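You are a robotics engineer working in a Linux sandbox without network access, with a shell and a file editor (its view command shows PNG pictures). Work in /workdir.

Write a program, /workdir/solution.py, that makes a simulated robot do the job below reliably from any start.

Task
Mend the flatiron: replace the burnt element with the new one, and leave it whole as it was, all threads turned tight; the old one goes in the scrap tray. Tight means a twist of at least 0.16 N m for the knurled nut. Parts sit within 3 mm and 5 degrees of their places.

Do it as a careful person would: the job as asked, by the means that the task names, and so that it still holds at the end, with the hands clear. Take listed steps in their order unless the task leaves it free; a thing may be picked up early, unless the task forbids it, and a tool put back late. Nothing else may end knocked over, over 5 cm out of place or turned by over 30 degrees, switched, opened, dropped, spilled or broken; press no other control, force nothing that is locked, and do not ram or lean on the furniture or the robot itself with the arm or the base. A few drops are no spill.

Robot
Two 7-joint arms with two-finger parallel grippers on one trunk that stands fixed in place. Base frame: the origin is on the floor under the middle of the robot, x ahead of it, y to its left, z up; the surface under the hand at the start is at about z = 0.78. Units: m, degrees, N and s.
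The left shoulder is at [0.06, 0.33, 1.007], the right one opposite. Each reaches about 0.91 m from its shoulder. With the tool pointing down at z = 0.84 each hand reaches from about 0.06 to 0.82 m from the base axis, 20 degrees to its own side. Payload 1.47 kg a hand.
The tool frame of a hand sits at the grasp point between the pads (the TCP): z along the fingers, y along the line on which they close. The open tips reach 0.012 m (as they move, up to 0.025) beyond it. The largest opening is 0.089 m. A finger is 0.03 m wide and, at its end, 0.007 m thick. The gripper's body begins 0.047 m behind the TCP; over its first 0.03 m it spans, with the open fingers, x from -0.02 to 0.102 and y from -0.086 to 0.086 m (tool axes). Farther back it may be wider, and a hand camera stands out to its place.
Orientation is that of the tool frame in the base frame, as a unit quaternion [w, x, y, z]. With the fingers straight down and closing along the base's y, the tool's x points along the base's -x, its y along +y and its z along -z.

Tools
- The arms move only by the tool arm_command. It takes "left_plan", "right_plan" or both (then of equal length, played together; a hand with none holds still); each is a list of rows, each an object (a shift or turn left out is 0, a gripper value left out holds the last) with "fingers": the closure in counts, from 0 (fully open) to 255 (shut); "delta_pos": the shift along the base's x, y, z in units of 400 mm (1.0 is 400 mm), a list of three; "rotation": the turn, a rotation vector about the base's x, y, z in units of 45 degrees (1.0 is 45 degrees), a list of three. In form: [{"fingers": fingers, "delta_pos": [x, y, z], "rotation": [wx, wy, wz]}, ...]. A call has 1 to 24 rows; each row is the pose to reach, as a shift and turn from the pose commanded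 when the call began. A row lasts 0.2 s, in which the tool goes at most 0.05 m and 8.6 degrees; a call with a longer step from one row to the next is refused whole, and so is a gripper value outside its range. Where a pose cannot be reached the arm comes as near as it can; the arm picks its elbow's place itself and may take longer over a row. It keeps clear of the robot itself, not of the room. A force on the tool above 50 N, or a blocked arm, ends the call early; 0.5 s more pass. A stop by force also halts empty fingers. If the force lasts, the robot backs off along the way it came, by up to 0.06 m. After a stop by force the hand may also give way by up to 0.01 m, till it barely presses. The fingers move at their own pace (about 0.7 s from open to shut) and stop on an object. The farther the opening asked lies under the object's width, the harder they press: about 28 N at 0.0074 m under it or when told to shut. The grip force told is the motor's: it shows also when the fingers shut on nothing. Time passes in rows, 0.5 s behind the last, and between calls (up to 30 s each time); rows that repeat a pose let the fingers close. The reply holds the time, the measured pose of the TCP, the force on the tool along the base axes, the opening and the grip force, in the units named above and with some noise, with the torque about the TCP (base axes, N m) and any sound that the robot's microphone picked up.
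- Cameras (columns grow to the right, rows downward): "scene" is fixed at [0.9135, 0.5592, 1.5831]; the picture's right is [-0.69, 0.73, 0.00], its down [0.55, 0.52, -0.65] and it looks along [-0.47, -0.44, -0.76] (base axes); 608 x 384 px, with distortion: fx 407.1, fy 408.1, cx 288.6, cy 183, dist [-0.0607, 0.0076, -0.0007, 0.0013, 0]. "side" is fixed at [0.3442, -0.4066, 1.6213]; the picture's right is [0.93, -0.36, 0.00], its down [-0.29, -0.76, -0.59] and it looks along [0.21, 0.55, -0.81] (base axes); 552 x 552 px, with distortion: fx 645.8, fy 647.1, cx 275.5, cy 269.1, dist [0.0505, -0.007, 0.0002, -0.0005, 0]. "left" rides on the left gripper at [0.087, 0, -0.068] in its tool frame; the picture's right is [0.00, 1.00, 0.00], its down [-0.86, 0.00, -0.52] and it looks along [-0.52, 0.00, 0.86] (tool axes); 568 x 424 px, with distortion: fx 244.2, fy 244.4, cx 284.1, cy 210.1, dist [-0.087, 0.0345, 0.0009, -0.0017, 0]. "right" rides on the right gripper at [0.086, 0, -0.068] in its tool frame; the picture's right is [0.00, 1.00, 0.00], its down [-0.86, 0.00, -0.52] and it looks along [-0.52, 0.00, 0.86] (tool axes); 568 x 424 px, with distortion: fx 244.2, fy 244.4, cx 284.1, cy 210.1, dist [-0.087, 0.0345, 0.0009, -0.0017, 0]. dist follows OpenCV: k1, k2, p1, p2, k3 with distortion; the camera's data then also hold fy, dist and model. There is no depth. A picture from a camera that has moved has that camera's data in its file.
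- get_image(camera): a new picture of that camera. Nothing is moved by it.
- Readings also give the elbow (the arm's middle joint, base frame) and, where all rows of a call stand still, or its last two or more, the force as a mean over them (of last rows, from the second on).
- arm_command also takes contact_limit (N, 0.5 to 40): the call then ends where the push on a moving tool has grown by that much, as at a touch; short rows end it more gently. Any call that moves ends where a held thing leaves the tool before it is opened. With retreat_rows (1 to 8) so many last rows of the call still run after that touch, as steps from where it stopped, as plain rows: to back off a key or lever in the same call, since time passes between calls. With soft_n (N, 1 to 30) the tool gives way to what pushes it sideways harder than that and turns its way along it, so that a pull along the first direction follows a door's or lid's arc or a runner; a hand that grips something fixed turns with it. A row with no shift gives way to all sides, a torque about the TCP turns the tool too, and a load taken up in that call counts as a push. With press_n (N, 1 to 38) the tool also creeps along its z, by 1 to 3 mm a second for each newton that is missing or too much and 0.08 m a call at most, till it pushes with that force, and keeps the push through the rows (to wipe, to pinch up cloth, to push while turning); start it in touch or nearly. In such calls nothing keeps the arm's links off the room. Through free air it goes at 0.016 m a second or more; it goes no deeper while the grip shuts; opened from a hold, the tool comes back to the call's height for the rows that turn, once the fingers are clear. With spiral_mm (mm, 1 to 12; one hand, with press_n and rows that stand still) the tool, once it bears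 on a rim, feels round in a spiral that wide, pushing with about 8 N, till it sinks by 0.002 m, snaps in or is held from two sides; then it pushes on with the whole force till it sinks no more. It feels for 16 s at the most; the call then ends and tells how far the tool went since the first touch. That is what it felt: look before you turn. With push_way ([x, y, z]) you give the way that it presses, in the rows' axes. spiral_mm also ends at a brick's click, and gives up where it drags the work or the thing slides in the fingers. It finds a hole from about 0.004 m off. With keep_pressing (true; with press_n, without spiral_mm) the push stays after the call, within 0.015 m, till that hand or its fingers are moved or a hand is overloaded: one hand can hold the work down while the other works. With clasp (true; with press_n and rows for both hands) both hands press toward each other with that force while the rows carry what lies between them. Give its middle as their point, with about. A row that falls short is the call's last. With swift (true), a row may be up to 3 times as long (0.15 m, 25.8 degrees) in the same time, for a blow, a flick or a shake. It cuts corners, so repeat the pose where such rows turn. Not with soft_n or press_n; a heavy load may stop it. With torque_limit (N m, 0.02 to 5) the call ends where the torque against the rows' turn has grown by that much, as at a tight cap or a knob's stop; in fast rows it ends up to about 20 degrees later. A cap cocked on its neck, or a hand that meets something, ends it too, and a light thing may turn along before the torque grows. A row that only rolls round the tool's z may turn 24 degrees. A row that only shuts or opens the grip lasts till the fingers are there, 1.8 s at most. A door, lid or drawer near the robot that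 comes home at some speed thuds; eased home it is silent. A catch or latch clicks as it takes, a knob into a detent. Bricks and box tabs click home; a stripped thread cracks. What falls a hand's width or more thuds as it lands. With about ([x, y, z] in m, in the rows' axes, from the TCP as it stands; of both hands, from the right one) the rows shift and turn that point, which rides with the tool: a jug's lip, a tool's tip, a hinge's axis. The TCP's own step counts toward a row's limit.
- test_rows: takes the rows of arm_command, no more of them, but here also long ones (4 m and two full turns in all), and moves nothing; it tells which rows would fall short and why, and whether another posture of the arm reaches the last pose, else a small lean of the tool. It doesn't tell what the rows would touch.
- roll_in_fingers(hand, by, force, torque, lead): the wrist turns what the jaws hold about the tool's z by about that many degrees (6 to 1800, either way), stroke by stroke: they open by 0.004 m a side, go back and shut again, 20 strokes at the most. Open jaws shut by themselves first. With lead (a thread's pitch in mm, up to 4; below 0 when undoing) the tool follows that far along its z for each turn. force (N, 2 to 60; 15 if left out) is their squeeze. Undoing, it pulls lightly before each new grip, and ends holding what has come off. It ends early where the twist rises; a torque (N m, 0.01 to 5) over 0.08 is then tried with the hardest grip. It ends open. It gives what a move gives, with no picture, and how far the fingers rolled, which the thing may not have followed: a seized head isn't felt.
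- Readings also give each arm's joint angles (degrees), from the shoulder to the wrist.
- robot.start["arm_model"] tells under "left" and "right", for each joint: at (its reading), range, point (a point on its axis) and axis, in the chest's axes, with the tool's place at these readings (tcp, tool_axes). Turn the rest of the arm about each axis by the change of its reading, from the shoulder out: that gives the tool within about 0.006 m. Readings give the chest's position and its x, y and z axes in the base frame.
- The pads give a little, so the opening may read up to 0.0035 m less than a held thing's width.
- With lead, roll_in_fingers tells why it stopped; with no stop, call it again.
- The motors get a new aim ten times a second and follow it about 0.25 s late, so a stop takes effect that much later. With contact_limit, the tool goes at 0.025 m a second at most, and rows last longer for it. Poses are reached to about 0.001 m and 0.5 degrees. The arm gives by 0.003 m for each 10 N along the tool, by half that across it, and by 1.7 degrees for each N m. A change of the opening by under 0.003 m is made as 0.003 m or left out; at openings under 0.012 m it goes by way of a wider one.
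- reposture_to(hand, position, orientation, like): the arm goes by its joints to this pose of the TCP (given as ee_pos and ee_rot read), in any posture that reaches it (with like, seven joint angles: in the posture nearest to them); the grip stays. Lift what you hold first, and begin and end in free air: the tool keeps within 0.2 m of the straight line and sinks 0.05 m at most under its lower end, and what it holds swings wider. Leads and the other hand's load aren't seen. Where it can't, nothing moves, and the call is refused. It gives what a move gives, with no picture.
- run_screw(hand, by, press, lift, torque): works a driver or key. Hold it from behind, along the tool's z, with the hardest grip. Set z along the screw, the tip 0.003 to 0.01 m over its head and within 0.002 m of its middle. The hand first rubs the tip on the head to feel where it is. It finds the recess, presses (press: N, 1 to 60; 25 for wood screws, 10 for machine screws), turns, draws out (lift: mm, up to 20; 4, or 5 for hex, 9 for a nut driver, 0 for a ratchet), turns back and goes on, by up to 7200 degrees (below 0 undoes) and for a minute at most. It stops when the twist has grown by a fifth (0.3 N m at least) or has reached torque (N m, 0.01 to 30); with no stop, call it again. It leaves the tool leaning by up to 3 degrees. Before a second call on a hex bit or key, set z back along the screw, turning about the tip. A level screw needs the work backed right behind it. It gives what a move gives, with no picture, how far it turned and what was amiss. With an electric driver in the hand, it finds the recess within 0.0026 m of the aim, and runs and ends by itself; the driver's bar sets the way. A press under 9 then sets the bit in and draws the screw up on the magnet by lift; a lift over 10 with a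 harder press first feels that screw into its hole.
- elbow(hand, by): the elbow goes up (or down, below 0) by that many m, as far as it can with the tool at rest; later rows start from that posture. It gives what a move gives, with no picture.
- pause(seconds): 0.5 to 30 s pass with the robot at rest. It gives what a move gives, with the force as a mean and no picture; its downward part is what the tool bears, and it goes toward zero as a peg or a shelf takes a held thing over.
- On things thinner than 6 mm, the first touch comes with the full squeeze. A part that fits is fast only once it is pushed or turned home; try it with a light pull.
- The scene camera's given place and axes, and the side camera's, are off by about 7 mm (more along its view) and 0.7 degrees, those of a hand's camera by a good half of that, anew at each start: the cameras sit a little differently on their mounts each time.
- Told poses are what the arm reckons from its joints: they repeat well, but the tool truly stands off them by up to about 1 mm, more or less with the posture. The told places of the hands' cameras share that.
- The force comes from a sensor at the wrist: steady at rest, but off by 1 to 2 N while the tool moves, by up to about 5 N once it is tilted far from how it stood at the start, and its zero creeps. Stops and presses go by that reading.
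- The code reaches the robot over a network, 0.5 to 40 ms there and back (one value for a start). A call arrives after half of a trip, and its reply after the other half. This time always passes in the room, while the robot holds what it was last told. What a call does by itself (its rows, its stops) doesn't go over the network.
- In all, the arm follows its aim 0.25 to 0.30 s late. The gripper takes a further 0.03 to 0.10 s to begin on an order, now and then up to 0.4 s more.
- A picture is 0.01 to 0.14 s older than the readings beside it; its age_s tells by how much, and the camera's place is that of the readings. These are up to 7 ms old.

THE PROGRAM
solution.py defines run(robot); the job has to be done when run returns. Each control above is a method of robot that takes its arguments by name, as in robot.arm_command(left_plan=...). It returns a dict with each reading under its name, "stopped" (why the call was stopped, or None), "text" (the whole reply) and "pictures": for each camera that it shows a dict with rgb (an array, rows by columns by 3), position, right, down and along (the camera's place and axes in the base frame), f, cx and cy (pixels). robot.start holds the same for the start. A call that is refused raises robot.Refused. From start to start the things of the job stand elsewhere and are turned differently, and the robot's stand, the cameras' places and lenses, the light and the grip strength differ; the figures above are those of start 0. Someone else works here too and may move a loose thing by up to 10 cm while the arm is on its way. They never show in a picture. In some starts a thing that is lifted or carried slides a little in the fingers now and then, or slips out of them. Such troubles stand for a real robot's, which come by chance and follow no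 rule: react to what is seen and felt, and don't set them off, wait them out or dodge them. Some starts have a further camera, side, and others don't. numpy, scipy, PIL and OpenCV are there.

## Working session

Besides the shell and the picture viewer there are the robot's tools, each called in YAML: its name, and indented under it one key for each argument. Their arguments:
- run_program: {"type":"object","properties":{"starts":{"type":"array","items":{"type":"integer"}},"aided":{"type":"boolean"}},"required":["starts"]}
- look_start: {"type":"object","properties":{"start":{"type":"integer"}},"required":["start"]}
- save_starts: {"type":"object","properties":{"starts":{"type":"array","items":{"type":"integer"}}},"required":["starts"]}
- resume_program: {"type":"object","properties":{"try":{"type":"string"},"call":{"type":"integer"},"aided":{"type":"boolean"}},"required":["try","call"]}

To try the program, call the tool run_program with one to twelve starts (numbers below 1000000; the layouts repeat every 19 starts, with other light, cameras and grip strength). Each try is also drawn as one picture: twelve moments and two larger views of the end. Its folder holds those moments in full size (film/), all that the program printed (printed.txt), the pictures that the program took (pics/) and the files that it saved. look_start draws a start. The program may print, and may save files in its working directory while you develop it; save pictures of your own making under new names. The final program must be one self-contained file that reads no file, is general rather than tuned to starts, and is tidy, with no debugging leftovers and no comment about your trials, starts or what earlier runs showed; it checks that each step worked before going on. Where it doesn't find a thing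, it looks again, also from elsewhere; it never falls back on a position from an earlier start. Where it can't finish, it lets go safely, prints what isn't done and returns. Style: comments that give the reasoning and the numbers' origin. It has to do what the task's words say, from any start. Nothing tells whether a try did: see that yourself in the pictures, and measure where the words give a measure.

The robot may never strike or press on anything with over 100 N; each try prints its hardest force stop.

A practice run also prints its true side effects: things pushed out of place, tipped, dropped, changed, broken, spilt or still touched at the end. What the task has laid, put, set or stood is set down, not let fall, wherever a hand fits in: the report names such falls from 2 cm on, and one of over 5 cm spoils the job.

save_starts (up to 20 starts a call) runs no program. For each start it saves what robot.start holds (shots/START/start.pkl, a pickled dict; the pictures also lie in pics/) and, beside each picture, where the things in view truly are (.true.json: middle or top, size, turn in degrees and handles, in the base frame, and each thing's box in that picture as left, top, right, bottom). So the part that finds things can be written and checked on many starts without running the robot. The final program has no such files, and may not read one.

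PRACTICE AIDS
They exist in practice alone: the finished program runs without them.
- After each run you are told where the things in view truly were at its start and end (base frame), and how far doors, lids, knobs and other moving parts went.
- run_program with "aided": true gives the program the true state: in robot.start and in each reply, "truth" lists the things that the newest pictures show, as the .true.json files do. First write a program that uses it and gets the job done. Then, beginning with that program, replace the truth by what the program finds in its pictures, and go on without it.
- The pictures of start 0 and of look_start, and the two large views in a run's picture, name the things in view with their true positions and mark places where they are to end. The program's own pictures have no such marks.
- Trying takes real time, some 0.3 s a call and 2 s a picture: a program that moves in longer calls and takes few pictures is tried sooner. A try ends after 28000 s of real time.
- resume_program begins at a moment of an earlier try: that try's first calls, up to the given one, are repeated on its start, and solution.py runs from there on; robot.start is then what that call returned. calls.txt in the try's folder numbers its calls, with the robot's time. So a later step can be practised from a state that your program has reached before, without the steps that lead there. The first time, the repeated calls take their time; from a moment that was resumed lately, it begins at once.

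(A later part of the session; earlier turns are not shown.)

```bash
cd /workdir; sed -n 1,330p src/g_job.py
```

```text
# ---------------------------------------------------------------- the job

CLEAR = CARRY + TIPS + 3 * MM        # the empty hand travels this high
HIGH = CLEAR + 35 * MM               # from here the finger tips pass the studs even in a sagging swing
GAPE = 55 * MM                       # 8 mm a side round the widest grip, the hood's dial
NUT_SEAT = 104 * MM
THREAD = 6.1 * MM                    # a nut's way from tight to free, at 1 mm a turn
STROKE = 2 * ROLL_END
LEAD = STROKE / 360 * MM
TIGHT = 0.21                         # N m: 0.16 is asked, and the reading is good to 0.03

# Where holes are tried round the studs, nearest first: a honeycomb as fine as their play.
AIMS = sorted((np.array([i + j / 2, j * 0.866]) * 1.3 * MM for i in range(-2, 3) for j in range(-2, 3)
               if abs(i + j) <= 2), key=lambda aim: norm(aim * [1, 1.1]))

SURE, LIKELY = 0.5, 0.3              # scores of a fit: beyond doubt; enough if nothing fits better
UPRIGHT = (3, 3, 0.5, 0.5, 0.5, 3)   # doubts (see Thing) for what stands on a level top
ASKEW = (6, 6, 8, 8, 6, 4)           # and for what may lie across something
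JUST_SEEN = (1, 1, 1, 0.5, 0.5, 0.5)  # one view adds little to three, for what has fallen over
IN_HAND = (3, 0.5, 3, 0.7, 4, 1)     # the pads centre a part, but let it slide and nod


def leaned(pose, pitch=0, roll=0):
    """A hand's pose leaned about the finger tips, and raised so that their corners go no lower."""
    lift = 11 * MM * abs(np.sin(np.radians(pitch)))
    return pose @ shift(0, 0, lift - TIPS) @ turn(roll * X) @ turn(pitch * Y) @ shift(0, 0, TIPS)


class Part(Thing):
    """Something to grip. In mm: its seat on the base (x, z), the TCP's place on it (x, z), its
    width there, how far above its underside the holes begin, and how far it droops when held.
    `lean` is the hand's pitch in that grip, and `weight` is in N."""

    def __init__(self, shape, seat, grip, width, hole_height=0, lean=0, droop=0, weight=1.5):
        super().__init__(shape, np.eye(4), UPRIGHT)
        self.seat = shift(seat[0] * MM, 0, seat[1] * MM)
        self.width, self.droop, self.weight = width * MM, droop * MM, weight
        self.holes = level([(x, 0) for x in ((0,) if shape is NUT else STUDS)], hole_height) * MM
        self.spot = None
        place = shift(grip[0] * MM, 0, grip[1] * MM)
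        self.grip = self.usual = leaned(place, lean)
        # Further grips, for a part that lies awkwardly: turned, leaned, and for a nut also off the
        # pads' middle (mm, pitch). A lean of 60 degrees lets a thing on its side be set upright.
        ways = [(0, 0), (0, -15), (0, 15), (0, -30), (0, 30)]
        if shape is NUT:
            ways = [(0, 0), (7, 0), (0, -15), (7, 15), (5, -30), (5, -60)]
        self.grips = [self.usual] + [leaned(place @ turn(yaw * Z) @ shift(off * MM * X), pitch) for off, pitch in ways
                                     for yaw in range(0, 360, 15 if shape in (NUT, HOOD) else 180)]
        if shape is HANDLE:  # by the front post, with one finger under the bar
            self.grips += [leaned(flat(50 * MM, 0, 35.5 * MM, yaw) @ shift(5 * MM * X), pitch)
                           for pitch in (-60, -70) for yaw in (90, -90)]

    @property
    def on_edge(self):
        return self.shape is NUT and tilt_of(self.pose) > 15

    def grips_as_it_lies(self):
        """A nut that leans or stands on its rim is taken like a flat one, across its level diameter."""
        if not self.on_edge:
            return self.grips
        (x, y), low, _ = self.extent(self.pose)
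        stand = flat(x, y, max(low, TABLE), np.degrees(np.arctan2(*self.pose[1::-1, 2])))
        return [inv(self.pose) @ stand @ grip for grip in self.grips if abs(grip[0, 1]) < 0.01]

    @property
    def carry_height(self):
        return CARRY + max(self.grip[2, 3], self.usual[2, 3]) + self.droop

    def hand_above(self, pose):
        """Where the hand carries the part, level, over this pose."""
        hand = turn(yaw_of(pose) * Z) @ self.grip
        hand[:3, 3] = *(pose @ self.grip)[:2, 3], self.carry_height
        return hand

    def lies_at(self, pose, within):
        return norm(carry(self.pose, self.holes) - carry(pose, self.holes)).max() < within


class Job:
    def __init__(self, robot):
        self.robot, self.hand = robot, Hand(robot, "left")
        self.nuts = [Part(NUT, (x, NUT_SEAT / MM), (0, 27.5), 25.4) for x in STUDS]
        for nut in self.nuts:
            nut.doubt = (3, 3, 0.5, 0.5, 0.5, 0)
        self.handle = Part(HANDLE, (0, 34), (0, 74), 23.9)
        self.hood = Part(HOOD, (0, 8), (0, 54), 37.2, hole_height=24)
        self.plate = Part(PLATE, (0, 10.5), (0, 34.5), 12.7, weight=5)
        self.covers = [self.handle, self.hood, self.plate]
        # An element is held by its terminal block, so its nose droops. The wrist leans back, to
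        # clear the rear stud; more for the burnt one, so that the arm reaches farther into the tray.
        self.burnt = Part(BURNT, (0, 8), (-79, 30), 34.1, lean=-18, droop=12)
        self.new = Part(NEW, (0, 8), (-81, 30), 34.1, lean=-5, droop=12)
        self.new.doubt = ASKEW
        self.iron = Part(BASE, (0, 0), (0, 108), 23.9)
        self.iron.doubt = (3, 3, 0.2, 0, 0, 2)
        self.mat, self.tray = (Thing(shape, np.eye(4), (5, 5, 0.2, 0, 0, 3)) for shape in (MAT, TRAY))
        self.stack, self.aside = [], [self.new]
        self.restack([self.burnt, self.plate, self.hood, self.handle, *self.nuts])
        self.held = self.hold = None  # the part in the hand, and its pose there
        self.table = None
        self.taken = []     # spots that proved not to be free
        self.blocked = []   # poses of the hand at which a grip failed
        self.moved = False  # whether anything has moved since the spots were planned
        self.sides = cycle((0, 30, -30))

    def restack(self, stack):
        """Note what is on the base now, and make the iron's model to match."""
        self.aside = [part for part in dict.fromkeys(self.aside + self.stack) if part not in stack]
        self.stack = stack
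        self.iron.shape = Shape("iron").add(BASE, np.eye(4))
        for part in stack[stack.index(self.hood) if self.hood in stack else 0:]:
            self.iron.shape.add(part.shape, part.seat)

    def unstack(self, part):
        self.restack([other for other in self.stack if other is not part])

    def seat_of(self, part):
        return self.iron.pose @ part.seat

    def around(self, thing):
        """The things that may hide some of this one."""
        return [other for other in (self.iron, *self.aside) if other is not thing]

    def may_lie(self, thing, pose):
        """A loose part is not sought inside another thing, nor in its place: several share one outline."""
        middle, _, high = thing.extent(pose)
        top = np.r_[middle, high]
        return thing not in self.aside or not any(
            norm((pose - other.pose)[:3, 3]) < 22 * MM or other.hides([top], top + Z)[0]
            for other in self.around(thing) + self.stack)

    # ---- looking

    def survey(self, turned=0):
        """Two views of the whole work area, from over the table's edge."""
        views = []
        for y in (0.42, 0.08):
            self.travel(flat(0.45, y, 1.10, 180 + turned))
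            views.append(self.hand.look())
        return views

    def circle(self, point, rolls):
        """Views of a place from several sides, with the camera short of the clutter."""
        x, y, views = min(point[0], self.table.back - 0.08) if self.table else point[0], point[1], []
        for roll in rolls:
            self.travel(flat(x, y, 0.99, self.hand.bearing((x, y)) + roll), spare=0.04)
            views.append(self.hand.look())
        return views

    def match(self, thing, guesses, views, least, doubt=None, reach=4 * MM):
        """Fit a thing from these guesses, and take the pose if it scores at least this much."""
        others = self.around(thing)
        found = best_fit(thing.shape, guesses, doubt or thing.doubt, views, others, reach,
                         partial(self.may_lie, thing))
        if self.table and thing in self.aside and thing is not self.held:
            # One view tells heights poorly. What lies nearly flat lies flat, on the table or the mat.
            ground = self.table.at(self.table.heights([self.mat]), found.pose[:3, 3])
            if found.score and tilt_of(found.pose) < 4 and found.pose[2, 3] < ground + 2.5 * MM:
                pose = flat(*found.pose[:2, 3], ground, yaw_of(found.pose))
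                found = best_fit(thing.shape, [pose], (3, 3, 0, 0, 0, thing.doubt[5]), views, others, reach)
        if found.score < least or found.seen < 20:
            return False
        thing.pose = found.pose
        return True

    def scan(self, thing, views, area=WORK_AREA, least=LIKELY, dropped=False):
        """Find a thing anywhere in an area of the table. A dropped part may also lie on something
        flat, on the hood or on the handle, hang on the studs, lean, or have fallen over."""
        doubt, guesses = thing.doubt, [thing.pose]
        lies = [(STILL, {self.iron: 4, self.tray: 0, self.mat: 0, self.new: 15}.get(thing, 2))]  # tilt, height (mm)
        if dropped:
            doubt = ASKEW[:5] + (4 * (thing.shape is not NUT),)
            guesses.append(at_height(thing.pose, SOLE + STUD_TIP - thing.holes[0, 2]))
            lies = [(STILL, z) for z in (2, 16, 38)] + [(STILL, 108)] * (thing.shape is NUT)
            if thing.shape in (NUT, HANDLE):
                lies += [(roll * X, 13) for roll in (-90, -45, 45, 90)]
            else:
                lies += [(way * tilt, z) for way in (-1, 1) for tilt, z in ((25 * X, 22), (20 * Y, 35))]
        for tilt, z in lies:
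            shape = Shape(thing.shape.name).add(thing.shape, turn(tilt))
            yaws = [yaw_of(thing.pose)] if thing.shape is NUT and not tilt.any() else range(0, 360, 6)
            places = [place @ turn(tilt) for place in search(shape, views, area, TABLE + z * MM, 5, yaws)]
            guesses += [place for place in places if self.may_lie(thing, place)][:3]
        return self.match(thing, guesses, views, least, doubt, 6 * MM)

    def calibrate(self):
        """Find the iron, and from it and its mat, seen from five sides, how the camera truly sits."""
        for turned in (0, 25, -20):
            self.hand.lens.error = np.eye(4)
            views = self.survey(turned)
            for thing, z in ((self.iron, SOLE), (self.mat, TABLE)):
                guesses = search(thing.shape, views, WORK_AREA, z)
                rough = best_fit(thing.shape, guesses, (8, 8, 3, 0, 0, 4), views, reach=8 * MM).pose
                thing.pose = flat(*rough[:2, 3], z, yaw_of(rough))
            close = self.circle(self.iron.pose[:3, 3], (-90, 25, 140))
            views += close
            mount = (3, 3, 5, 0.5, 0.5, 0.5)
            fit([self.mat], views, 10 * MM, [self.iron], mount)
            # The iron looks much alike either way round, so both ways are fitted to the end.
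            area, yaws = square(self.iron.pose, 0.03), yaw_of(self.iron.pose) + np.arange(-12, 13, 3)
            ways = [best_fit(self.iron.shape, search(self.iron.shape, close, area, SOLE, 2, yaws + way),
                             self.iron.doubt, close, reach=3 * MM) for way in (0, 180)]
            self.iron.pose = max(ways, key=lambda way: way.score).pose
            fit([self.iron, self.mat], views, 2 * MM, lens_doubt=mount)
            if self.iron.score > LIKELY and self.mat.score > SURE:
                return views
        raise Trouble("the iron was not found")

    def hunt(self, thing):
        """Look for a thing that is not where it was: near there first, then everywhere, and each
        time from other sides."""
        side, dropped = next(self.sides), thing in self.aside
        views = self.circle(thing.pose[:3, 3], np.array([-110, 10, 130]) + side)
        misled = len(self.blocked) > 1  # grips have failed there: it may be something else that looks like it
        if not misled and self.scan(thing, views, square(thing.pose, 0.14), SURE, dropped):
            return
        if not self.scan(thing, views + self.survey(side), WORK_AREA, LIKELY, dropped):
            raise Trouble(f"the {thing.shape.name} was not found")

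    def viewpoint(self, thing):
        """From above its grip; for what has none in reach, with the camera looking outward."""
        if isinstance(thing, Part):
            pose = thing.pose @ (self.choose_grip(thing) if thing in self.aside else thing.usual)
            pose = flat(*pose[:2, 3], CLEAR, yaw_of(pose))
            if self.hand.spare(pose) > -0.04:
                return pose
        return flat(*thing.pose[:2, 3], 0.99, self.hand.bearing(thing.pose[:3, 3]) + 140)

    def find(self, thing):
        """Go over a thing and take its pose afresh, since anything may have been moved."""
        if thing in self.stack:
            thing = self.iron
        before = thing.pose
        for _ in range(4):
            start = thing.pose
            self.travel(self.viewpoint(thing))
            views = [self.hand.look()]
            doubt = thing.doubt if tilt_of(start) < 20 else JUST_SEEN
            if not (self.match(thing, [start], views, SURE, doubt) or self.scan(thing, views, square(start, 0.12))):
                self.hunt(thing)
            elif thing.off(start) < 15 * MM:
                break
        else:
            raise Trouble(f"the {thing.shape.name} could not be made out")
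        for part in self.stack:
            part.pose = self.seat_of(part)
        if thing.off(before) > 15 * MM:
            self.moved, self.taken = True, []
            if thing is self.iron:
                self.scan(self.mat, views, square(self.mat.pose, 0.12))

    def measure_hold(self):
        """Find how the held part sits in the fingers; returns the view, or None if it can't be told."""
        part, view = self.held, self.hand.look()
        part.pose = view.hand @ self.hold
        doubt = {NUT: (3, 0.5, 3, 0.3, 3, 0), HOOD: (2, 0.5, 3, 0.7, 4, 4)}.get(part.shape, IN_HAND)
        if not self.match(part, [part.pose], [view], 0.3, doubt):
            return None
        self.hold = inv(view.hand) @ part.pose
        return view

    # ---- moving parts

    def travel(self, target, spare=SPARE):
        """Go to a pose above the studs, or as near to it as the arm reaches."""
        hand = self.hand
        target = hand.nearest(target, spare)
        offset, spin = step_between(hand.aim, target)
        if self.held in (self.new, self.burnt):
            sides = [hand.roll_at(pose) + hand.bearing(pose[:3, 3]) > 0 for pose in (hand.aim, target)]
            if sides[0] != sides[1] and norm(spin) > 20:
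                # The long nose swings out toward the clutter at the back, so turn near the table's edge.
                x, y, z = (hand.aim + target)[:3, 3] / 2
                hand.steer(shift(min(x, self.table.back - 0.19), y, z) @ turn_of(self.held.grip))
        elif not self.held and (norm(offset) > 0.06 or norm(spin) > 20):
            if hand.aim[2, 3] < HIGH - 2 * MM:
                hand.slide(hand.nearest(at_height(hand.aim, HIGH)))
            hand.swing(hand.nearest(at_height(target, max(HIGH, target[2, 3]))))
        offset, spin = step_between(hand.aim, target)
        if norm(offset) > 0.3 * MM or norm(spin) > 0.3:
            hand.steer(target)

    def descend(self, pose, touch=4):
        """Come down to a pose, feeling all the way; tells whether the hand got there."""
        hand = self.hand
        straight_down = norm((hand.aim - pose)[:2, 3]) < 4 * MM
        if straight_down or hand.slide(hand.nearest(stepped(pose, 0.03 * Z), 0), touch):
            hand.slide(pose, touch)
        return norm((hand.pose - pose)[:3, 3]) < 2.5 * MM

    def choose_grip(self, part):
        """The handiest grip for a part as it lies: in reach, clear of the things about it, best
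        also of whatever else is on the table, and unlike those that have failed."""
        table, grips = self.table, part.grips_as_it_lies()
        poses = part.pose @ np.array(grips)
        wide = table.heights([*self.around(part), self.tray], 8 * MM)
        wide[~table.bare & (wide <= TABLE)] = TABLE + 16 * MM  # the element's rest is this high
        farthest = np.array([carry(pose, UNDERSIDE)[:, 0].max() for pose in poses])
        cost = (np.linspace(0, 1, len(poses))
                + 0.5 * self.hand.strained(poses)
                + 1 * ~table.clears(poses, wide)
                + 20 * np.clip(farthest - table.back - 0.06, 0, 0.1)
                + 4 * ~table.clears(poses, table.heights(self.around(part), 2.5 * MM))
                + 8 * ~self.hand.reaches(shift(0, 0, 0.03) @ poses)
                + 16 * (poses[:, 2, 2] < 0.4))
        # Any but the usual grip means setting the part down in between, and only a nut needs little room.
        cost[0] -= 1 if part.shape is NUT else 6
        for failed in self.blocked:
            cost += 4 * (norm(np.array([carry(pose - failed, UNDERSIDE[::20]) for pose in poses])).mean(1) < 0.02)
        return grips[cost.argmin()]

    def grasp(self, part, pose):
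        """Come down on a part and shut the fingers."""
        if self.descend(pose):
            self.hand.fingers(0)
            if abs(self.hand.opening - part.width) < 3 * MM:
                self.blocked = []
                return
        self.blocked.append(pose)
        raise Trouble("the fingers did not get round it")

    def release(self):
        """Open the fingers and rise to where the hand clears the studs."""
        hand, part = self.hand, self.held
        self.held, hand.empty = None, -np.inf
        if part:
            part.pose, part.grip = hand.pose @ self.hold, part.usual
        if abs(hand.opening - GAPE) > 3 * MM:
            hand.fingers(GAPE)
```

```bash
cd /workdir; sed -n '331,$p' src/g_job.py
```

```text
        if part and tilt_of(hand.aim) > 45:  # a finger may be under the handle's bar
            hand.slide(hand.aim @ shift(0, 0, 0.04))
        self.lift(CLEAR)

    def lift(self, height):
        """Rise to a height; slowly near the studs, where a part may jam and lift the iron."""
        hand = self.hand
        if height - hand.aim[2, 3] < 2 * MM:
            return
        at_studs = norm((hand.pose - self.iron.pose)[:2, 3]) < 0.1
        free = height if at_studs else min(height, hand.aim[2, 3] + 0.03)
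        for _ in range(6):
            if hand.slide(at_height(hand.aim, free), self.held and self.held.weight + 5):
                break
            hand.rise(-3 * MM, touch=3)  # ease off, so that the next pull is reckoned from nothing again
        else:
            hand.sink(TABLE, 4)
            raise Slipped("it jammed on the way up, and was put back")
        if height - hand.aim[2, 3] > 2 * MM:
            hand.slide(hand.nearest(at_height(hand.aim, height)))

    def pick(self, part):
        seated = part.lies_at(self.seat_of(part), 1 * MM)
        grip = part.usual if seated else self.choose_grip(part)
        if seated and part in self.nuts:
            self.unscrew(part)
        else:
            self.travel(at_height(part.pose @ grip, CLEAR))
            self.grasp(part, part.pose @ grip)
        if part.on_edge:  # set down with the hand leaned over halfway, it falls flat
            grip = leaned(part.usual, -50 if abs(grip[2, 2]) < 0.65 else 0)
        self.held, self.hold, part.grip = part, inv(grip), grip
        self.hand.empty = part.width - 5 * MM
        self.unstack(part)
        self.lift(part.carry_height)

    def bring_over(self, goal, place):
        """Carry the held part over its place (a function) at a thing that may be moved meanwhile."""
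        for _ in range(3):
            self.travel(self.held.hand_above(place()))
            self.hand.raise_elbow()
            view, before = self.measure_hold(), goal.pose
            if view is None:
                raise Trouble("it hangs too crookedly in the fingers")
            in_sight = goal.edges(view, self.around(goal))[4].sum() > 40
            if in_sight and not self.match(goal, [before], [view], 0.3):
                self.scan(goal, [view], square(before, 0.12))
            if goal.off(before) < 8 * MM:  # half hidden, it is not measured better than before
                goal.pose = before
                return place()
            self.moved = True
        raise Trouble(f"the {goal.shape.name} does not stay put")

    def lay(self, pose, leeway=6 * MM):
        """Set the held part down at a pose and let go once it rests, unless something is in the way."""
        hand, target = self.hand, pose @ inv(self.hold)
        if self.descend(stepped(target, 5 * MM * Z)):
            hand.sink(target[2, 3] - 8 * MM, 3, step=2 * MM)
        if (hand.pose - target)[2, 3] > leeway:
            self.lift(self.held.carry_height)
            return False
        self.release()
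        return True

    def park(self, part):
        for attempt in range(5):
            if attempt or self.moved or part.grip is not part.usual or part in (self.burnt, self.new):
                try:
                    self.plan()
                except Trouble:
                    if part.spot is None:  # otherwise its old spot is still the best there is
                        raise
            self.travel(part.hand_above(part.spot))
            if part.grip is part.usual:
                self.measure_hold()
            if self.lay(part.spot, part.droop + (6 + 4 * attempt) * MM):  # it may hang lower than thought
                return
            self.taken.append(Thing(part.shape, part.spot))
        raise Trouble("no free spot was found for it")

    def parked(self, part):
        return part in self.aside and part.lies_at(part.spot, 12 * MM)

    def scrap_pose(self):
        """The burnt element in the tray, heel toward the arm, tipped sideways if the reach needs it."""
        for tip in sorted(range(-24, 25, 3), key=abs):
            for end in (0, 180):
                pose = self.tray.pose @ flat(0, 0, 4 * MM + 47 * MM * abs(np.sin(np.radians(tip))), end) @ turn(tip * X)
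                nose_out = pose[:2, 0] @ (pose[:2, 3] - self.hand.shoulder[:2]) > 0
                if nose_out and self.hand.spare(stepped(pose, 0.03 * Z) @ self.burnt.grip) > SPARE:
                    return pose
        raise Trouble("the scrap tray is out of reach")

    def scrap(self, part):
        part.spot = self.bring_over(self.tray, self.scrap_pose)
        if not self.lay(part.spot):
            raise Trouble("something is in the way")
        part.pose = flat(*part.pose[:2, 3], TABLE + 4 * MM, yaw_of(part.pose))  # it has settled flat

    def scrapped(self, part):
        x, y, z = carry(inv(self.tray.pose) @ part.pose, [8 * MM, 0, 0])
        return part in self.aside and abs(x) < 0.035 and abs(y) < 0.03 and z < 0.014

    def mount(self, part):
        """Thread the held part onto the studs and lower it to its seat.

        The holes leave 1 mm of play. A miss holds the hand up, or makes the part nod in the
        fingers; then it is measured anew and tried a little to one side."""
        hand, seat = self.hand, self.bring_over(self.iron, partial(self.seat_of, part))
        entry = STUD_TIP - part.holes[0, 2] - part.seat[2, 3]
        depth = 9 * MM if part in self.nuts else 5 * MM  # a nut's chamfer takes in 3 mm of a near miss
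        push = 3 if part is self.new else 5

        def height(above_seat):
            return (seat @ inv(self.hold))[2, 3] + above_seat

        for aim in AIMS:
            holes = carry(self.hold, part.holes)
            hand.settle(seat @ shift(*aim, entry + 4 * MM) @ inv(self.hold), touch=3)
            hand.sink(height(entry - depth), push, step=2 * MM)
            if hand.pose[2, 3] < height(entry - 0.55 * depth):
                self.measure_hold()
                if (carry(self.hold, part.holes) - holes)[:, 2].max() < 2.5 * MM:
                    break
            self.lift(height(entry + 5 * MM))
            self.measure_hold()
        else:
            raise Trouble("its holes did not find the studs")
        if entry > 10 * MM:
            hand.sink(height(5 * MM), 6)
        if hand.pose[2, 3] < height(8 * MM):
            hand.sink(height(-6 * MM), 4, step=2 * MM)
        if abs(hand.pose[2, 3] - height(0)) > 3.5 * MM:
            raise Trouble("it did not come to rest on its seat")
        self.release()
        part.pose = seat
        self.restack(self.stack + [part])

    def mounted(self, part):
        return part in self.stack

    def draw_in(self, part, needed):
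        """Shift a part toward the shoulder, if the hand poses `needed` for it are out of reach."""
        hand = self.hand
        way = max(((hand.nearest(pose, SPARE + 3 * MM) - pose)[:3, 3] for pose in needed), key=norm)
        if min(hand.spare(pose) for pose in needed) >= SPARE:
            return False
        leans = sorted(np.ndindex(13, 7), key=lambda k: abs(k[0] - 6) + 3 * abs(k[1] - 3))
        grips = [leaned(part.pose @ part.grip, 5 * (i - 6), 5 * (j - 3)) for i, j in leans]
        grip = next((pose for pose in grips if hand.spare(pose @ shift(0, 0, 0.03)) >= SPARE), None)
        if grip is None:
            raise Trouble(f"the {part.shape.name} is out of reach")
        self.travel(at_height(grip, CLEAR))
        self.grasp(part, grip)
        hand.rise(8 * MM, step=2 * MM)
        hand.slide(stepped(hand.aim, way), step=5 * MM)
        hand.slide(stepped(grip, way - 2 * MM * Z), step=2 * MM)
        part.pose, self.moved = stepped(part.pose, way), True
        self.release()
        return True

    def bring_iron_near(self):
        for _ in range(3):
            self.find(self.iron)
            if not self.draw_in(self.iron, [part.hand_above(part.pose) for part in self.stack]):
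                return
        raise Trouble("the iron is out of reach")

    def transfer(self, part, put, arrived, goal=None):
        """Find, take and put a part, till a fresh look shows that it has arrived."""
        mishap = None
        for _ in range(10):
            try:
                self.free_hand()
                seat, fell = self.seat_of(part), isinstance(mishap, Slipped)
                if fell and part.lies_at(at_height(seat, part.pose[2, 3]), 15 * MM):
                    part.pose = seat  # it has most likely slid down the studs: the fingers will tell
                else:
                    if mishap and part in self.aside:
                        self.hunt(part)
                    mishap = None
                    if goal:
                        self.find(goal)
                    if goal is not self.iron or part in self.aside:
                        self.find(part)
                    if arrived(part) and not fell:  # what fell into place is still set down properly
                        return
                    level_part = part in self.aside and part not in self.nuts and tilt_of(part.pose) < 30
                    if level_part and self.draw_in(part, [stepped(part.pose @ part.usual, 0.03 * Z)]):
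                        continue
                self.pick(part)
                (put if part.grip is part.usual else self.park)(part)
                mishap = None
            except Trouble as trouble:
                print(f"{part.shape.name}: {trouble}")
                mishap = trouble
                if isinstance(trouble, Slipped):
                    self.unstack(part)
                    self.release()
        raise Trouble(f"the {part.shape.name} could not be put in its place")

    def free_hand(self):
        """Start afresh after a failed step: whatever is still held goes back to its spot."""
        if self.held:
            self.lift(self.held.carry_height)
            self.park(self.held)
        self.release()

    # ---- the nuts

    def take_nut(self, nut, roll):
        """Grip a nut on its stud, with the wrist at this roll."""
        place = self.seat_of(nut)[:3, 3]
        nut.pose = flat(*place, self.hand.bearing(place) + roll)
        self.travel(at_height(nut.pose, CLEAR))
        self.grasp(nut, nut.pose @ nut.grip)

    def unscrew(self, nut):
        """Turn it off stroke by stroke, following the thread, till a light pull lifts it."""
        hand = self.hand
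        self.take_nut(nut, -ROLL_END)
        binds = False
        for _ in range(13):
            if binds or nut.seat[2, 3] >= NUT_SEAT + THREAD:
                start = hand.aim
                if hand.rise(10 * MM, touch=6, step=2 * MM):
                    nut.seat[2, 3] = NUT_SEAT + THREAD
                    return
                hand.slide(start)
            back = -ROLL_END - hand.roll_at(hand.aim)
            if back < -10:
                hand.roll(back, nut.width + 7 * MM)
            # Only a tight nut gets the full twist: one that binds farther up would turn the iron.
            limit = {"torque_limit": 0.12} if nut.seat[2, 3] > NUT_SEAT else {}
            binds = not hand.roll(STROKE, 0, LEAD * Z, **limit)
            nut.seat[2, 3] = min(nut.seat[2, 3] + LEAD * (not binds), NUT_SEAT + THREAD)
        raise Trouble("it does not come off")

    def screw_on(self, nut):
        """Run a nut down till the twist rises, then turn it tight. Tells whether it is home."""
        hand = self.hand
        self.take_nut(nut, ROLL_END)
        for _ in range(12):
            sink = min(LEAD, nut.seat[2, 3] - NUT_SEAT)
            free = hand.roll(-STROKE, 0, -sink * Z, torque_limit=0.1)
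            nut.seat[2, 3] -= sink
            if not free:
                return nut.seat[2, 3] < NUT_SEAT + 1.5 * MM and self.tighten(nut)
            hand.roll(STROKE, nut.width + 7 * MM)
        return False

    def tighten(self, nut):
        """Turn in small steps, reading the twist at rest. The pads ride over the knurls at about
        the twist that is wanted, so each fresh grip gets its chance."""
        hand = self.hand
        nut.seat[2, 3] = NUT_SEAT
        for _ in range(4):
            hand.roll(max(-90 - hand.roll_at(hand.pose), 10), nut.width + 7 * MM)
            zero = hand.twist
            for _ in range(12):
                hand.roll(-4, 0, pace=2)
                if hand.twist - zero >= TIGHT:
                    return True
        return False

    def fasten(self, nut):
        for _ in range(3):
            self.transfer(nut, self.mount, self.mounted, self.iron)
            try:
                if self.screw_on(nut):
                    self.release()
                    return
            except Trouble as trouble:
                print(f"nut: {trouble}")
            self.transfer(nut, self.park, self.parked)
        raise Trouble("a nut could not be turned tight")

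    # ---- the steps

    def prepare(self):
        """Clear the right hand away, find everything, and choose a spot for each part."""
        idle = Hand(self.robot, "right")
        idle.slide(stepped(idle.pose, np.array([0.30, -0.42, 1.12]) - idle.pose[:3, 3]))
        self.hand.fingers(0)
        views = self.calibrate()
        for thing in (self.tray, self.new):
            if not (self.scan(thing, views[:2]) or self.scan(thing, self.survey(25))):
                raise Trouble(f"the {thing.shape.name} was not found")
        views += self.circle(self.new.pose[:3, 3], (140, -70))
        self.match(self.new, [self.new.pose], views[-2:], SURE, reach=6 * MM)
        self.new.spot = self.new.pose
        self.table = Table(views, self.mat, self.tray, self.new)
        self.release()
        self.bring_iron_near()
        self.plan()

    def plan(self):
        """Choose a spot for the held part, and for each that has yet to come off the iron."""
        lying = [part for part in self.aside if part is not self.held]
        stripping = self.burnt in self.stack
        parts = [part for part in (self.burnt, self.new, self.hood, self.plate, self.handle, *self.nuts)
                 if part is self.held or (stripping and part in self.stack[1:])]
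        needed = [self.seat_of(part) @ part.grip for part in (self.burnt, self.new)]
        needed += [part.pose @ part.grip for part in lying if part is not self.burnt]
        needed += [self.scrap_pose() @ self.burnt.grip] * stripping
        things = [self.mat, self.iron, self.tray, *lying, *self.taken]
        for part, spot in zip(parts, self.table.plan(parts, self.hand, things, self.iron.pose, needed)):
            part.spot = spot
        self.moved = False

    def steps(self):
        return [("finding the things", self.prepare),
                *[(f"taking off the {part.shape.name}", partial(self.transfer, part, self.park, self.parked))
                  for part in self.nuts + self.covers],
                ("scrapping the burnt element", partial(self.transfer, self.burnt, self.scrap, self.scrapped, self.tray)),
                *[(f"fitting the {part.shape.name}", partial(self.transfer, part, self.mount, self.mounted, self.iron))
                  for part in [self.new] + self.covers[::-1]],
                *[("screwing a nut on", partial(self.fasten, nut)) for nut in self.nuts]]

    def withdraw(self):
        """Set down what is held, or at the worst lower it where it is, and take the hand away."""
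        try:
            self.free_hand()
        except Trouble:
            with suppress(Trouble):
                self.hand.rise(-0.2, touch=4)
            self.release()
        self.travel(flat(0.40, 0.36, 1.10, 0))


def run(robot):
    job = Job(robot)
    steps = job.steps()
    try:
        while steps:
            steps[0][1]()
            steps.pop(0)
        print("The flatiron is mended, and the burnt element is in the scrap tray.")
    except (Trouble, robot.Refused) as trouble:
        print(f"Stopped: {trouble}. Not done: {', '.join(name for name, _ in steps)}.")
    with suppress(Trouble, robot.Refused):
        job.withdraw()
```

```bash
cd /workdir; cp -r src dev/src_022; cat dev/ed.py; cat dev/t14.py; cat dev/x_drop.py; cat dev/x_d3.py; cat dev/log.py
```

```text
def sub(f,a,b):
    f='/workdir/src/'+f if '/' not in f else f
    s=open(f).read(); assert s.count(a)>=1,(f,a); open(f,'w').write(s.replace(a,b,1))
# replay the hunts of logged runs offline with the present sources
exec(open('/workdir/dev/dv.py').read())
import re
NM={'nut':('knurled nut',0,6),'handle':('red flatiron handle',-9.5,35),'hood':('chrome hood',9.5,20),'pressure plate':('plate',17.5,10),'new element':('new element',8.5,8),'burnt element':('burnt',8.5,8)}
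def mkjob(run):
    class R: start=pickle.load(open('/workdir/runs/010_start1/start.pkl','rb'))
    j=Job(R); V=[lv(run,n) for n in range(1,8)]; last=lv(run,8)
    for v in V: v.lens.error=last.lens.error
    T=[u for v in V for u in v.truth]
    for t,n in((j.mat,'mat'),(j.tray,'scrap tray')):
        u=[u for u in T if n in u['name'] and 'centre' in u][0]; t.pose=flat(*u['centre'][:2],TABLE,u['yaw'])
    j.new.pose=[t.pose for t in last.aside if t.shape is NEW][0]; j.table=Table(V,j.mat,j.tray,j.new); return j
def setstate(j,v):
    d=v.d; j.iron.pose=d['iron']; pool=[j.new,j.burnt,*j.covers,*j.nuts]; st=[]
    for n,seat in d['stack']:
        p=[p for p in pool if p.shape.name==n and (n!='nut' or abs(p.seat[0,3]-seat[0,3])<.01)][0]; pool.remove(p); st.append(p)
    j.aside=[]; j.stack=[]; j.restack(st)
    for n,T in d['aside']:
        p=[p for p in pool if p.shape.name==n][0]; pool.remove(p); p.pose=T; j.aside.append(p)
def err(t,views):
    n,x,z=NM[t.shape.name]; c=carry(t.pose,[x*MM,0,z*MM]); T=sorted([u for v in views for u in v.truth if n in u['name'] and 'centre' in u],key=lambda u:norm(c-u['centre']))
    return ('%s tilt %s'%(((c-T[0]['centre'])*1000).round(1),T[0].get('tilt')),norm(c-T[0]['centre'])) if T else ('',1)
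if __name__=='__main__':
  _b=best_fit; G=[]
  def best_fit(*a,**k): G.append(_b(*a,**k)); return G[-1]
  for run in sys.argv[2:]:
    L=open('/workdir/runs/%s/log.txt'%run).read(); H=re.findall(r'HUNT (\w+(?: \w+)?)\n(?:.*\n)*?.*?FIT .*?\[(\d+), (\d+), (\d+)\]',L)
    if not H: continue
    j=mkjob(run); seen=[]
    for name,*ns in H:
        if sys.argv[1]!='all' and name!=sys.argv[1]: continue
        if len(seen)>=int(os.environ.get("N",5)): break
        views=[lv(run,int(n)) for n in ns]
        for v in views: v.lens=views[0].lens
        setstate(j,views[0]); c=[p for p in j.aside if p.shape.name==name]
        if not c: continue
        t=min(c,key=lambda p:norm((p.pose-views[0].hand)[:2,3])); seen.append(1); c0=time.process_time()
        ok=j.scan(t,views,square(t.pose,.14),0.0,True); f=G[-1]
        print(run[4:],name,ns[0],'s %.2f t %.2f n %d'%(f.score,f.tone(views,j.around(t)),f.seen),'tilt %.0f'%tilt_of(f.pose),err(f,views)[0],'cpu %.0f'%(time.process_time()-c0),flush=True)


# ======== fault injection: drop parts on purpose to exercise the recovery ========
_R = {'rng': None, 'n': {}, 'plan': {}}
_pick0, _lift0 = Job.pick, Job.lift
def _let_go(job, rows=()):
    h = job.hand; h.empty = -np.inf
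    try: h.play([(o, STILL, h.counts(GAPE)) for o in rows] or [(STILL, STILL, h.counts(GAPE))] * 2)
    except Slipped: pass
    raise Slipped('INJECTED')
def _put_down(job, part, pose, pitch=0, roll=0, above=0.01):
    h = job.hand
    _lift0(job, part.carry_height); t = pose @ part.usual
    t = h.nearest(t @ shift(0, 0, -0.02) @ turn(roll * X) @ turn(pitch * Y) @ shift(0, 0, 0.02))
    job.travel(at_height(t, part.carry_height)); h.slide(stepped(t, above * Z), touch=4); _let_go(job)
def scenario(job, part, kind):
    rng, h, I = _R['rng'], job.hand, job.iron.pose
    _log('SCENARIO', kind, part.shape.name); _print('SCENARIO', kind, part.shape.name)
    if kind == 'real':
        room = part.carry_height - h.aim[2, 3]; path = min(0.008 + rng.exponential(0.04), 0.2); _log('path %.3f room %.3f' % (path, room))
        if path < room: _lift0(job, h.aim[2, 3] + path); _let_go(job, [0.003 * Z, 0.006 * Z, 0.01 * Z])
        _lift0(job, part.carry_height)
        other = job.scrap_pose() if part is job.burnt else part.spot if norm((h.aim - I)[:2, 3]) < 0.09 and part.spot is not None else job.seat_of(part)
        w = unit((other @ part.usual - h.aim)[:3, 3] * [1, 1, 0]); h.steer(h.nearest(stepped(h.aim, w * (path - room)))); w *= 0.01; _let_go(job, [w, 2 * w, 3 * w])
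    if kind == 'lift':
        room = part.carry_height - h.aim[2, 3]; up = rng.uniform(0.015, max(room, 0.02))
        _lift0(job, h.aim[2, 3] + up); _let_go(job, [0.005 * Z, 0.01 * Z, 0.015 * Z])
    if kind == 'carry':
        _lift0(job, part.carry_height)
        other = job.scrap_pose() if part is job.burnt else part.spot if norm((h.aim - I)[:2, 3]) < 0.09 and part.spot is not None else job.seat_of(part)
        d = (other @ part.usual - h.aim)[:3, 3] * [1, 1, 0]; f = rng.uniform(0.1, 0.9)
        t = stepped(h.aim, d * f) @ turn(rng.uniform(-1, 1) * (20 if part.shape is NUT else 4) * Y)
        h.steer(h.nearest(t)); w = unit(d) * 0.015; _let_go(job, [w, 2 * w, 3 * w])
    side = np.sign(carry(inv(I), h.shoulder)[1]); out = lambda p: flat(*p, h.bearing(p))
    if kind == 'heel': _put_down(job, part, I @ flat(-0.106, rng.uniform(-.02, .02), 0, 180), 10, 0, 0.02)
    if kind == 'side': _put_down(job, part, I @ flat(rng.uniform(-.05, .0), side * 0.069, 0, side * 90 + (0 if abs(h.roll_at(I @ flat(0, side * .069, 0, side * 90))) < 160 else 25 * side)), 0, 0, 0.025)
    if kind == 'hood': _put_down(job, part, I @ flat(rng.uniform(-.035, -.025), side * 0.034, 0.034, -side * 90), -35, 0, 0.012)
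    if kind == 'rim': _put_down(job, part, out(part.spot[:3, 3]) @ turn(rng.uniform(-40, 40) * Z), -68, 0, 0.03)
    if kind == 'topple': _put_down(job, part, part.spot, 0, rng.choice([-28, 28]), 0.012)
    if kind == 'tray': _put_down(job, part, out(carry(job.tray.pose, [rng.uniform(-.08, .08), rng.uniform(-.04, .04), .004])), 0, 0, 0.03)
def pick(self, part):
    if _R['rng'] is None:
        _R['rng'] = np.random.default_rng(int(self.robot.start['pictures']['left']['rgb'].sum())); _R['plan'] = make_plan(self, _R['rng'])
    todo = _R['plan'].get((part, self.burnt in self.stack or part is self.burnt))
    if todo:
        def lift(job, height):
            Job.lift = _lift0
            if part.grip is not part.usual or (todo[0] in ('heel', 'side', 'hood', 'rim', 'topple', 'tray') and False): return _lift0(job, height)
            scenario(job, part, todo.pop(0))
        Job.lift = lift
    try: _pick0(self, part)
    finally: Job.lift = _lift0
Job.pick = pick
def make_plan(job, rng):
    keys = [(p, True) for p in job.nuts + job.covers + [job.burnt]] + [(p, False) for p in job.nuts + job.covers + [job.new]]
    return {keys[k]: ['real'] for k in rng.choice(12, 3, False, np.array([2, 2, 1, .5, .5, .5, 1, 1, 1.5, 1, 1, 2]) / 14)}


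# ======== development logging (not part of the final program) ========
import pickle, time, traceback
np.set_printoptions(suppress=True, precision=2, linewidth=220)
_L = open('log.txt', 'w'); _S = {'t': 0, 'n': 0, 'truth': [], 'd': 0, 'job': None}
def _log(*a): print('%6.1f' % _S['t'], '  ' * _S['d'], *a, file=_L, flush=True)
def _ps(T):
    e = Rotation.from_matrix(T[:3, :3]).as_euler('ZYX', degrees=True)
    return '(%.1f %.1f %.1f | %.1f %.1f %.1f)' % (*(T[:3, 3] * 1000), *e)
_print = print
def print(*a, **k):
    _print(*a, **k)
    if 'file' not in k: _print('%6.1f' % _S['t'], 'PRINT', *a, file=_L, flush=True)
_note = Hand.note
def note(self, r):
    _S['t'] = r['time_s']; self.reply = r
    if r.get('truth') is not None: _S['truth'] = r['truth']['things'] if isinstance(r['truth'], dict) else r['truth']
    aim = getattr(self, 'aim', np.eye(4))
    try: return _note(self, r)
    finally:
        s = self.side
        if not r.get('pictures') or s not in r['pictures']:
            _log('  .', _ps(self.pose), 'lag', ((self.pose - aim)[:3, 3] * 1000).round(1), 'F', np.array(r[s + '_force']), 'tz', self.twist, 'op %.1f' % (self.opening * 1000), r[s + '_grasp_force'],
                 'q', np.array(r[s + '_joint angles']).round().astype(int)[[0, 2, 6]], (self.stopped or '')[:110].replace('(left hand)', ''),
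                 *[l for l in r.get('text', '').split('\n') if 'sound' in l or 'heard' in l or 'short' in l])
Hand.note = note
_look = Hand.look
def look(self):
    robot, before, got = self.robot, self.pose, []
    class Spy:
        pause = staticmethod(robot.pause)
        def get_image(_, **k): got.append(robot.get_image(**k)); return got[0]
    self.robot = Spy(); v = _look(self); self.robot = robot; r = got[0]; _S['n'] += 1; v.n = _S['n']
    if r.get('truth') is not None: _S['truth'] = r['truth']['things'] if isinstance(r['truth'], dict) else r['truth']
    pic = dict(r['pictures'][self.side]); pic['rgb'] = cv2.imencode('.png', pic['rgb'])[1]
    j = _S['job']
    pickle.dump({'pic': pic, 'hand': v.hand, 'told': v.told, 'opening': self.opening, 'truth': _S['truth'], 'lens': self.lens.error, 't': _S['t'],
                 'iron': j.iron.pose, 'stack': [(p.shape.name, p.seat.copy()) for p in j.stack], 'aside': [(p.shape.name, p.pose) for p in j.aside],
                 'held': j.held and (j.held.shape.name, j.hold)}, open('v%03d.pkl' % v.n, 'wb'))
    _log('look', v.n); return v
Hand.look = look
_NAMES = {'iron': ('flatiron base', 9.5, 59), 'hood': ('chrome hood', 9.5, 20), 'handle': ('red flatiron handle', -9.5, 35), 'nut': ('knurled nut', 0, 6),
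          'pressure plate': ('plate', 17.5, 10), 'new element': ('new element', 8.5, 8), 'burnt element': ('burnt', 8.5, 8), 'scrap tray': ('scrap tray', 0, 11), 'mat': ('mat', 0, 2)}
def _err(t):
    n, x, z = _NAMES[t.shape.name]; c = carry(t.pose, [x * MM, 0, z * MM])
    T = sorted([u for u in _S['truth'] if n in u['name'] and 'centre' in u], key=lambda u: norm(c - u['centre']))
    return 'ERR %s yaw %.1f tilt %s' % (((c - T[0]['centre']) * 1000).round(1), wrap(yaw_of(t.pose) - T[0]['yaw']), T[0].get('tilt')) if T else ''
_best = best_fit
def best_fit(shape, guesses, doubt, views, others=(), reach=4 * MM, *a):
    t = _best(shape, guesses, doubt, views, others, reach, *a)
    _log('FIT', t.shape.name, [v.n for v in views], 'g%d score %.2f tone %.2f seen %d' % (len(guesses), t.score, t.tone(views, others), t.seen), _ps(t.pose), _err(t)); return t
def _wrap(name, after=None):
    f = getattr(Job, name)
    def g(self, *a, **k):
        _S['job'] = self
        _log(name.upper(), *[x.shape.name for x in a[:1] if isinstance(x, Thing)]); _S['d'] += 1; c = time.process_time()
        try:
            r = f(self, *a, **k)
            if after: _log('=>', after(self, r), 'cpu %.1f' % (time.process_time() - c))
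            return r
        finally: _S['d'] -= 1
    setattr(Job, name, g)
for _n in 'hunt find grasp release pick park mount transfer unscrew fasten withdraw'.split(): _wrap(_n)
_wrap('calibrate', lambda j, r: 'lens %s iron %s %.2f %.2f %s' % (_ps(j.hand.lens.error), _ps(j.iron.pose), j.iron.score, j.mat.score, _err(j.iron)))
_wrap('measure_hold', lambda j, r: 'hold - nominal ' + _ps(j.held.grip @ j.hold))
_wrap('plan', lambda j, r: 'front %.3f left %.3f ' % (j.table.front, j.table.left) + ' '.join(_ps(p.spot) for p in j.nuts + j.covers))
_cg = Job.choose_grip
def choose_grip(self, part):
    g = _cg(self, part); k = int(np.argmin([np.abs(x - g).max() for x in part.grips_as_it_lies()])) or -(g is not part.usual)
    if k: _log('GRIP', k, _ps(g), '->', _ps(part.pose @ g))
    return g
Job.choose_grip = choose_grip
for _n in 'screw_on tighten draw_in lay'.split(): _wrap(_n, lambda j, r: r)
_run = run
def run(robot):
    try: _run(robot)
    except Exception: _log(traceback.format_exc()); _print(traceback.format_exc()[-300:])
    _print('end t', _S['t'], 'pictures', _S['n'])
```

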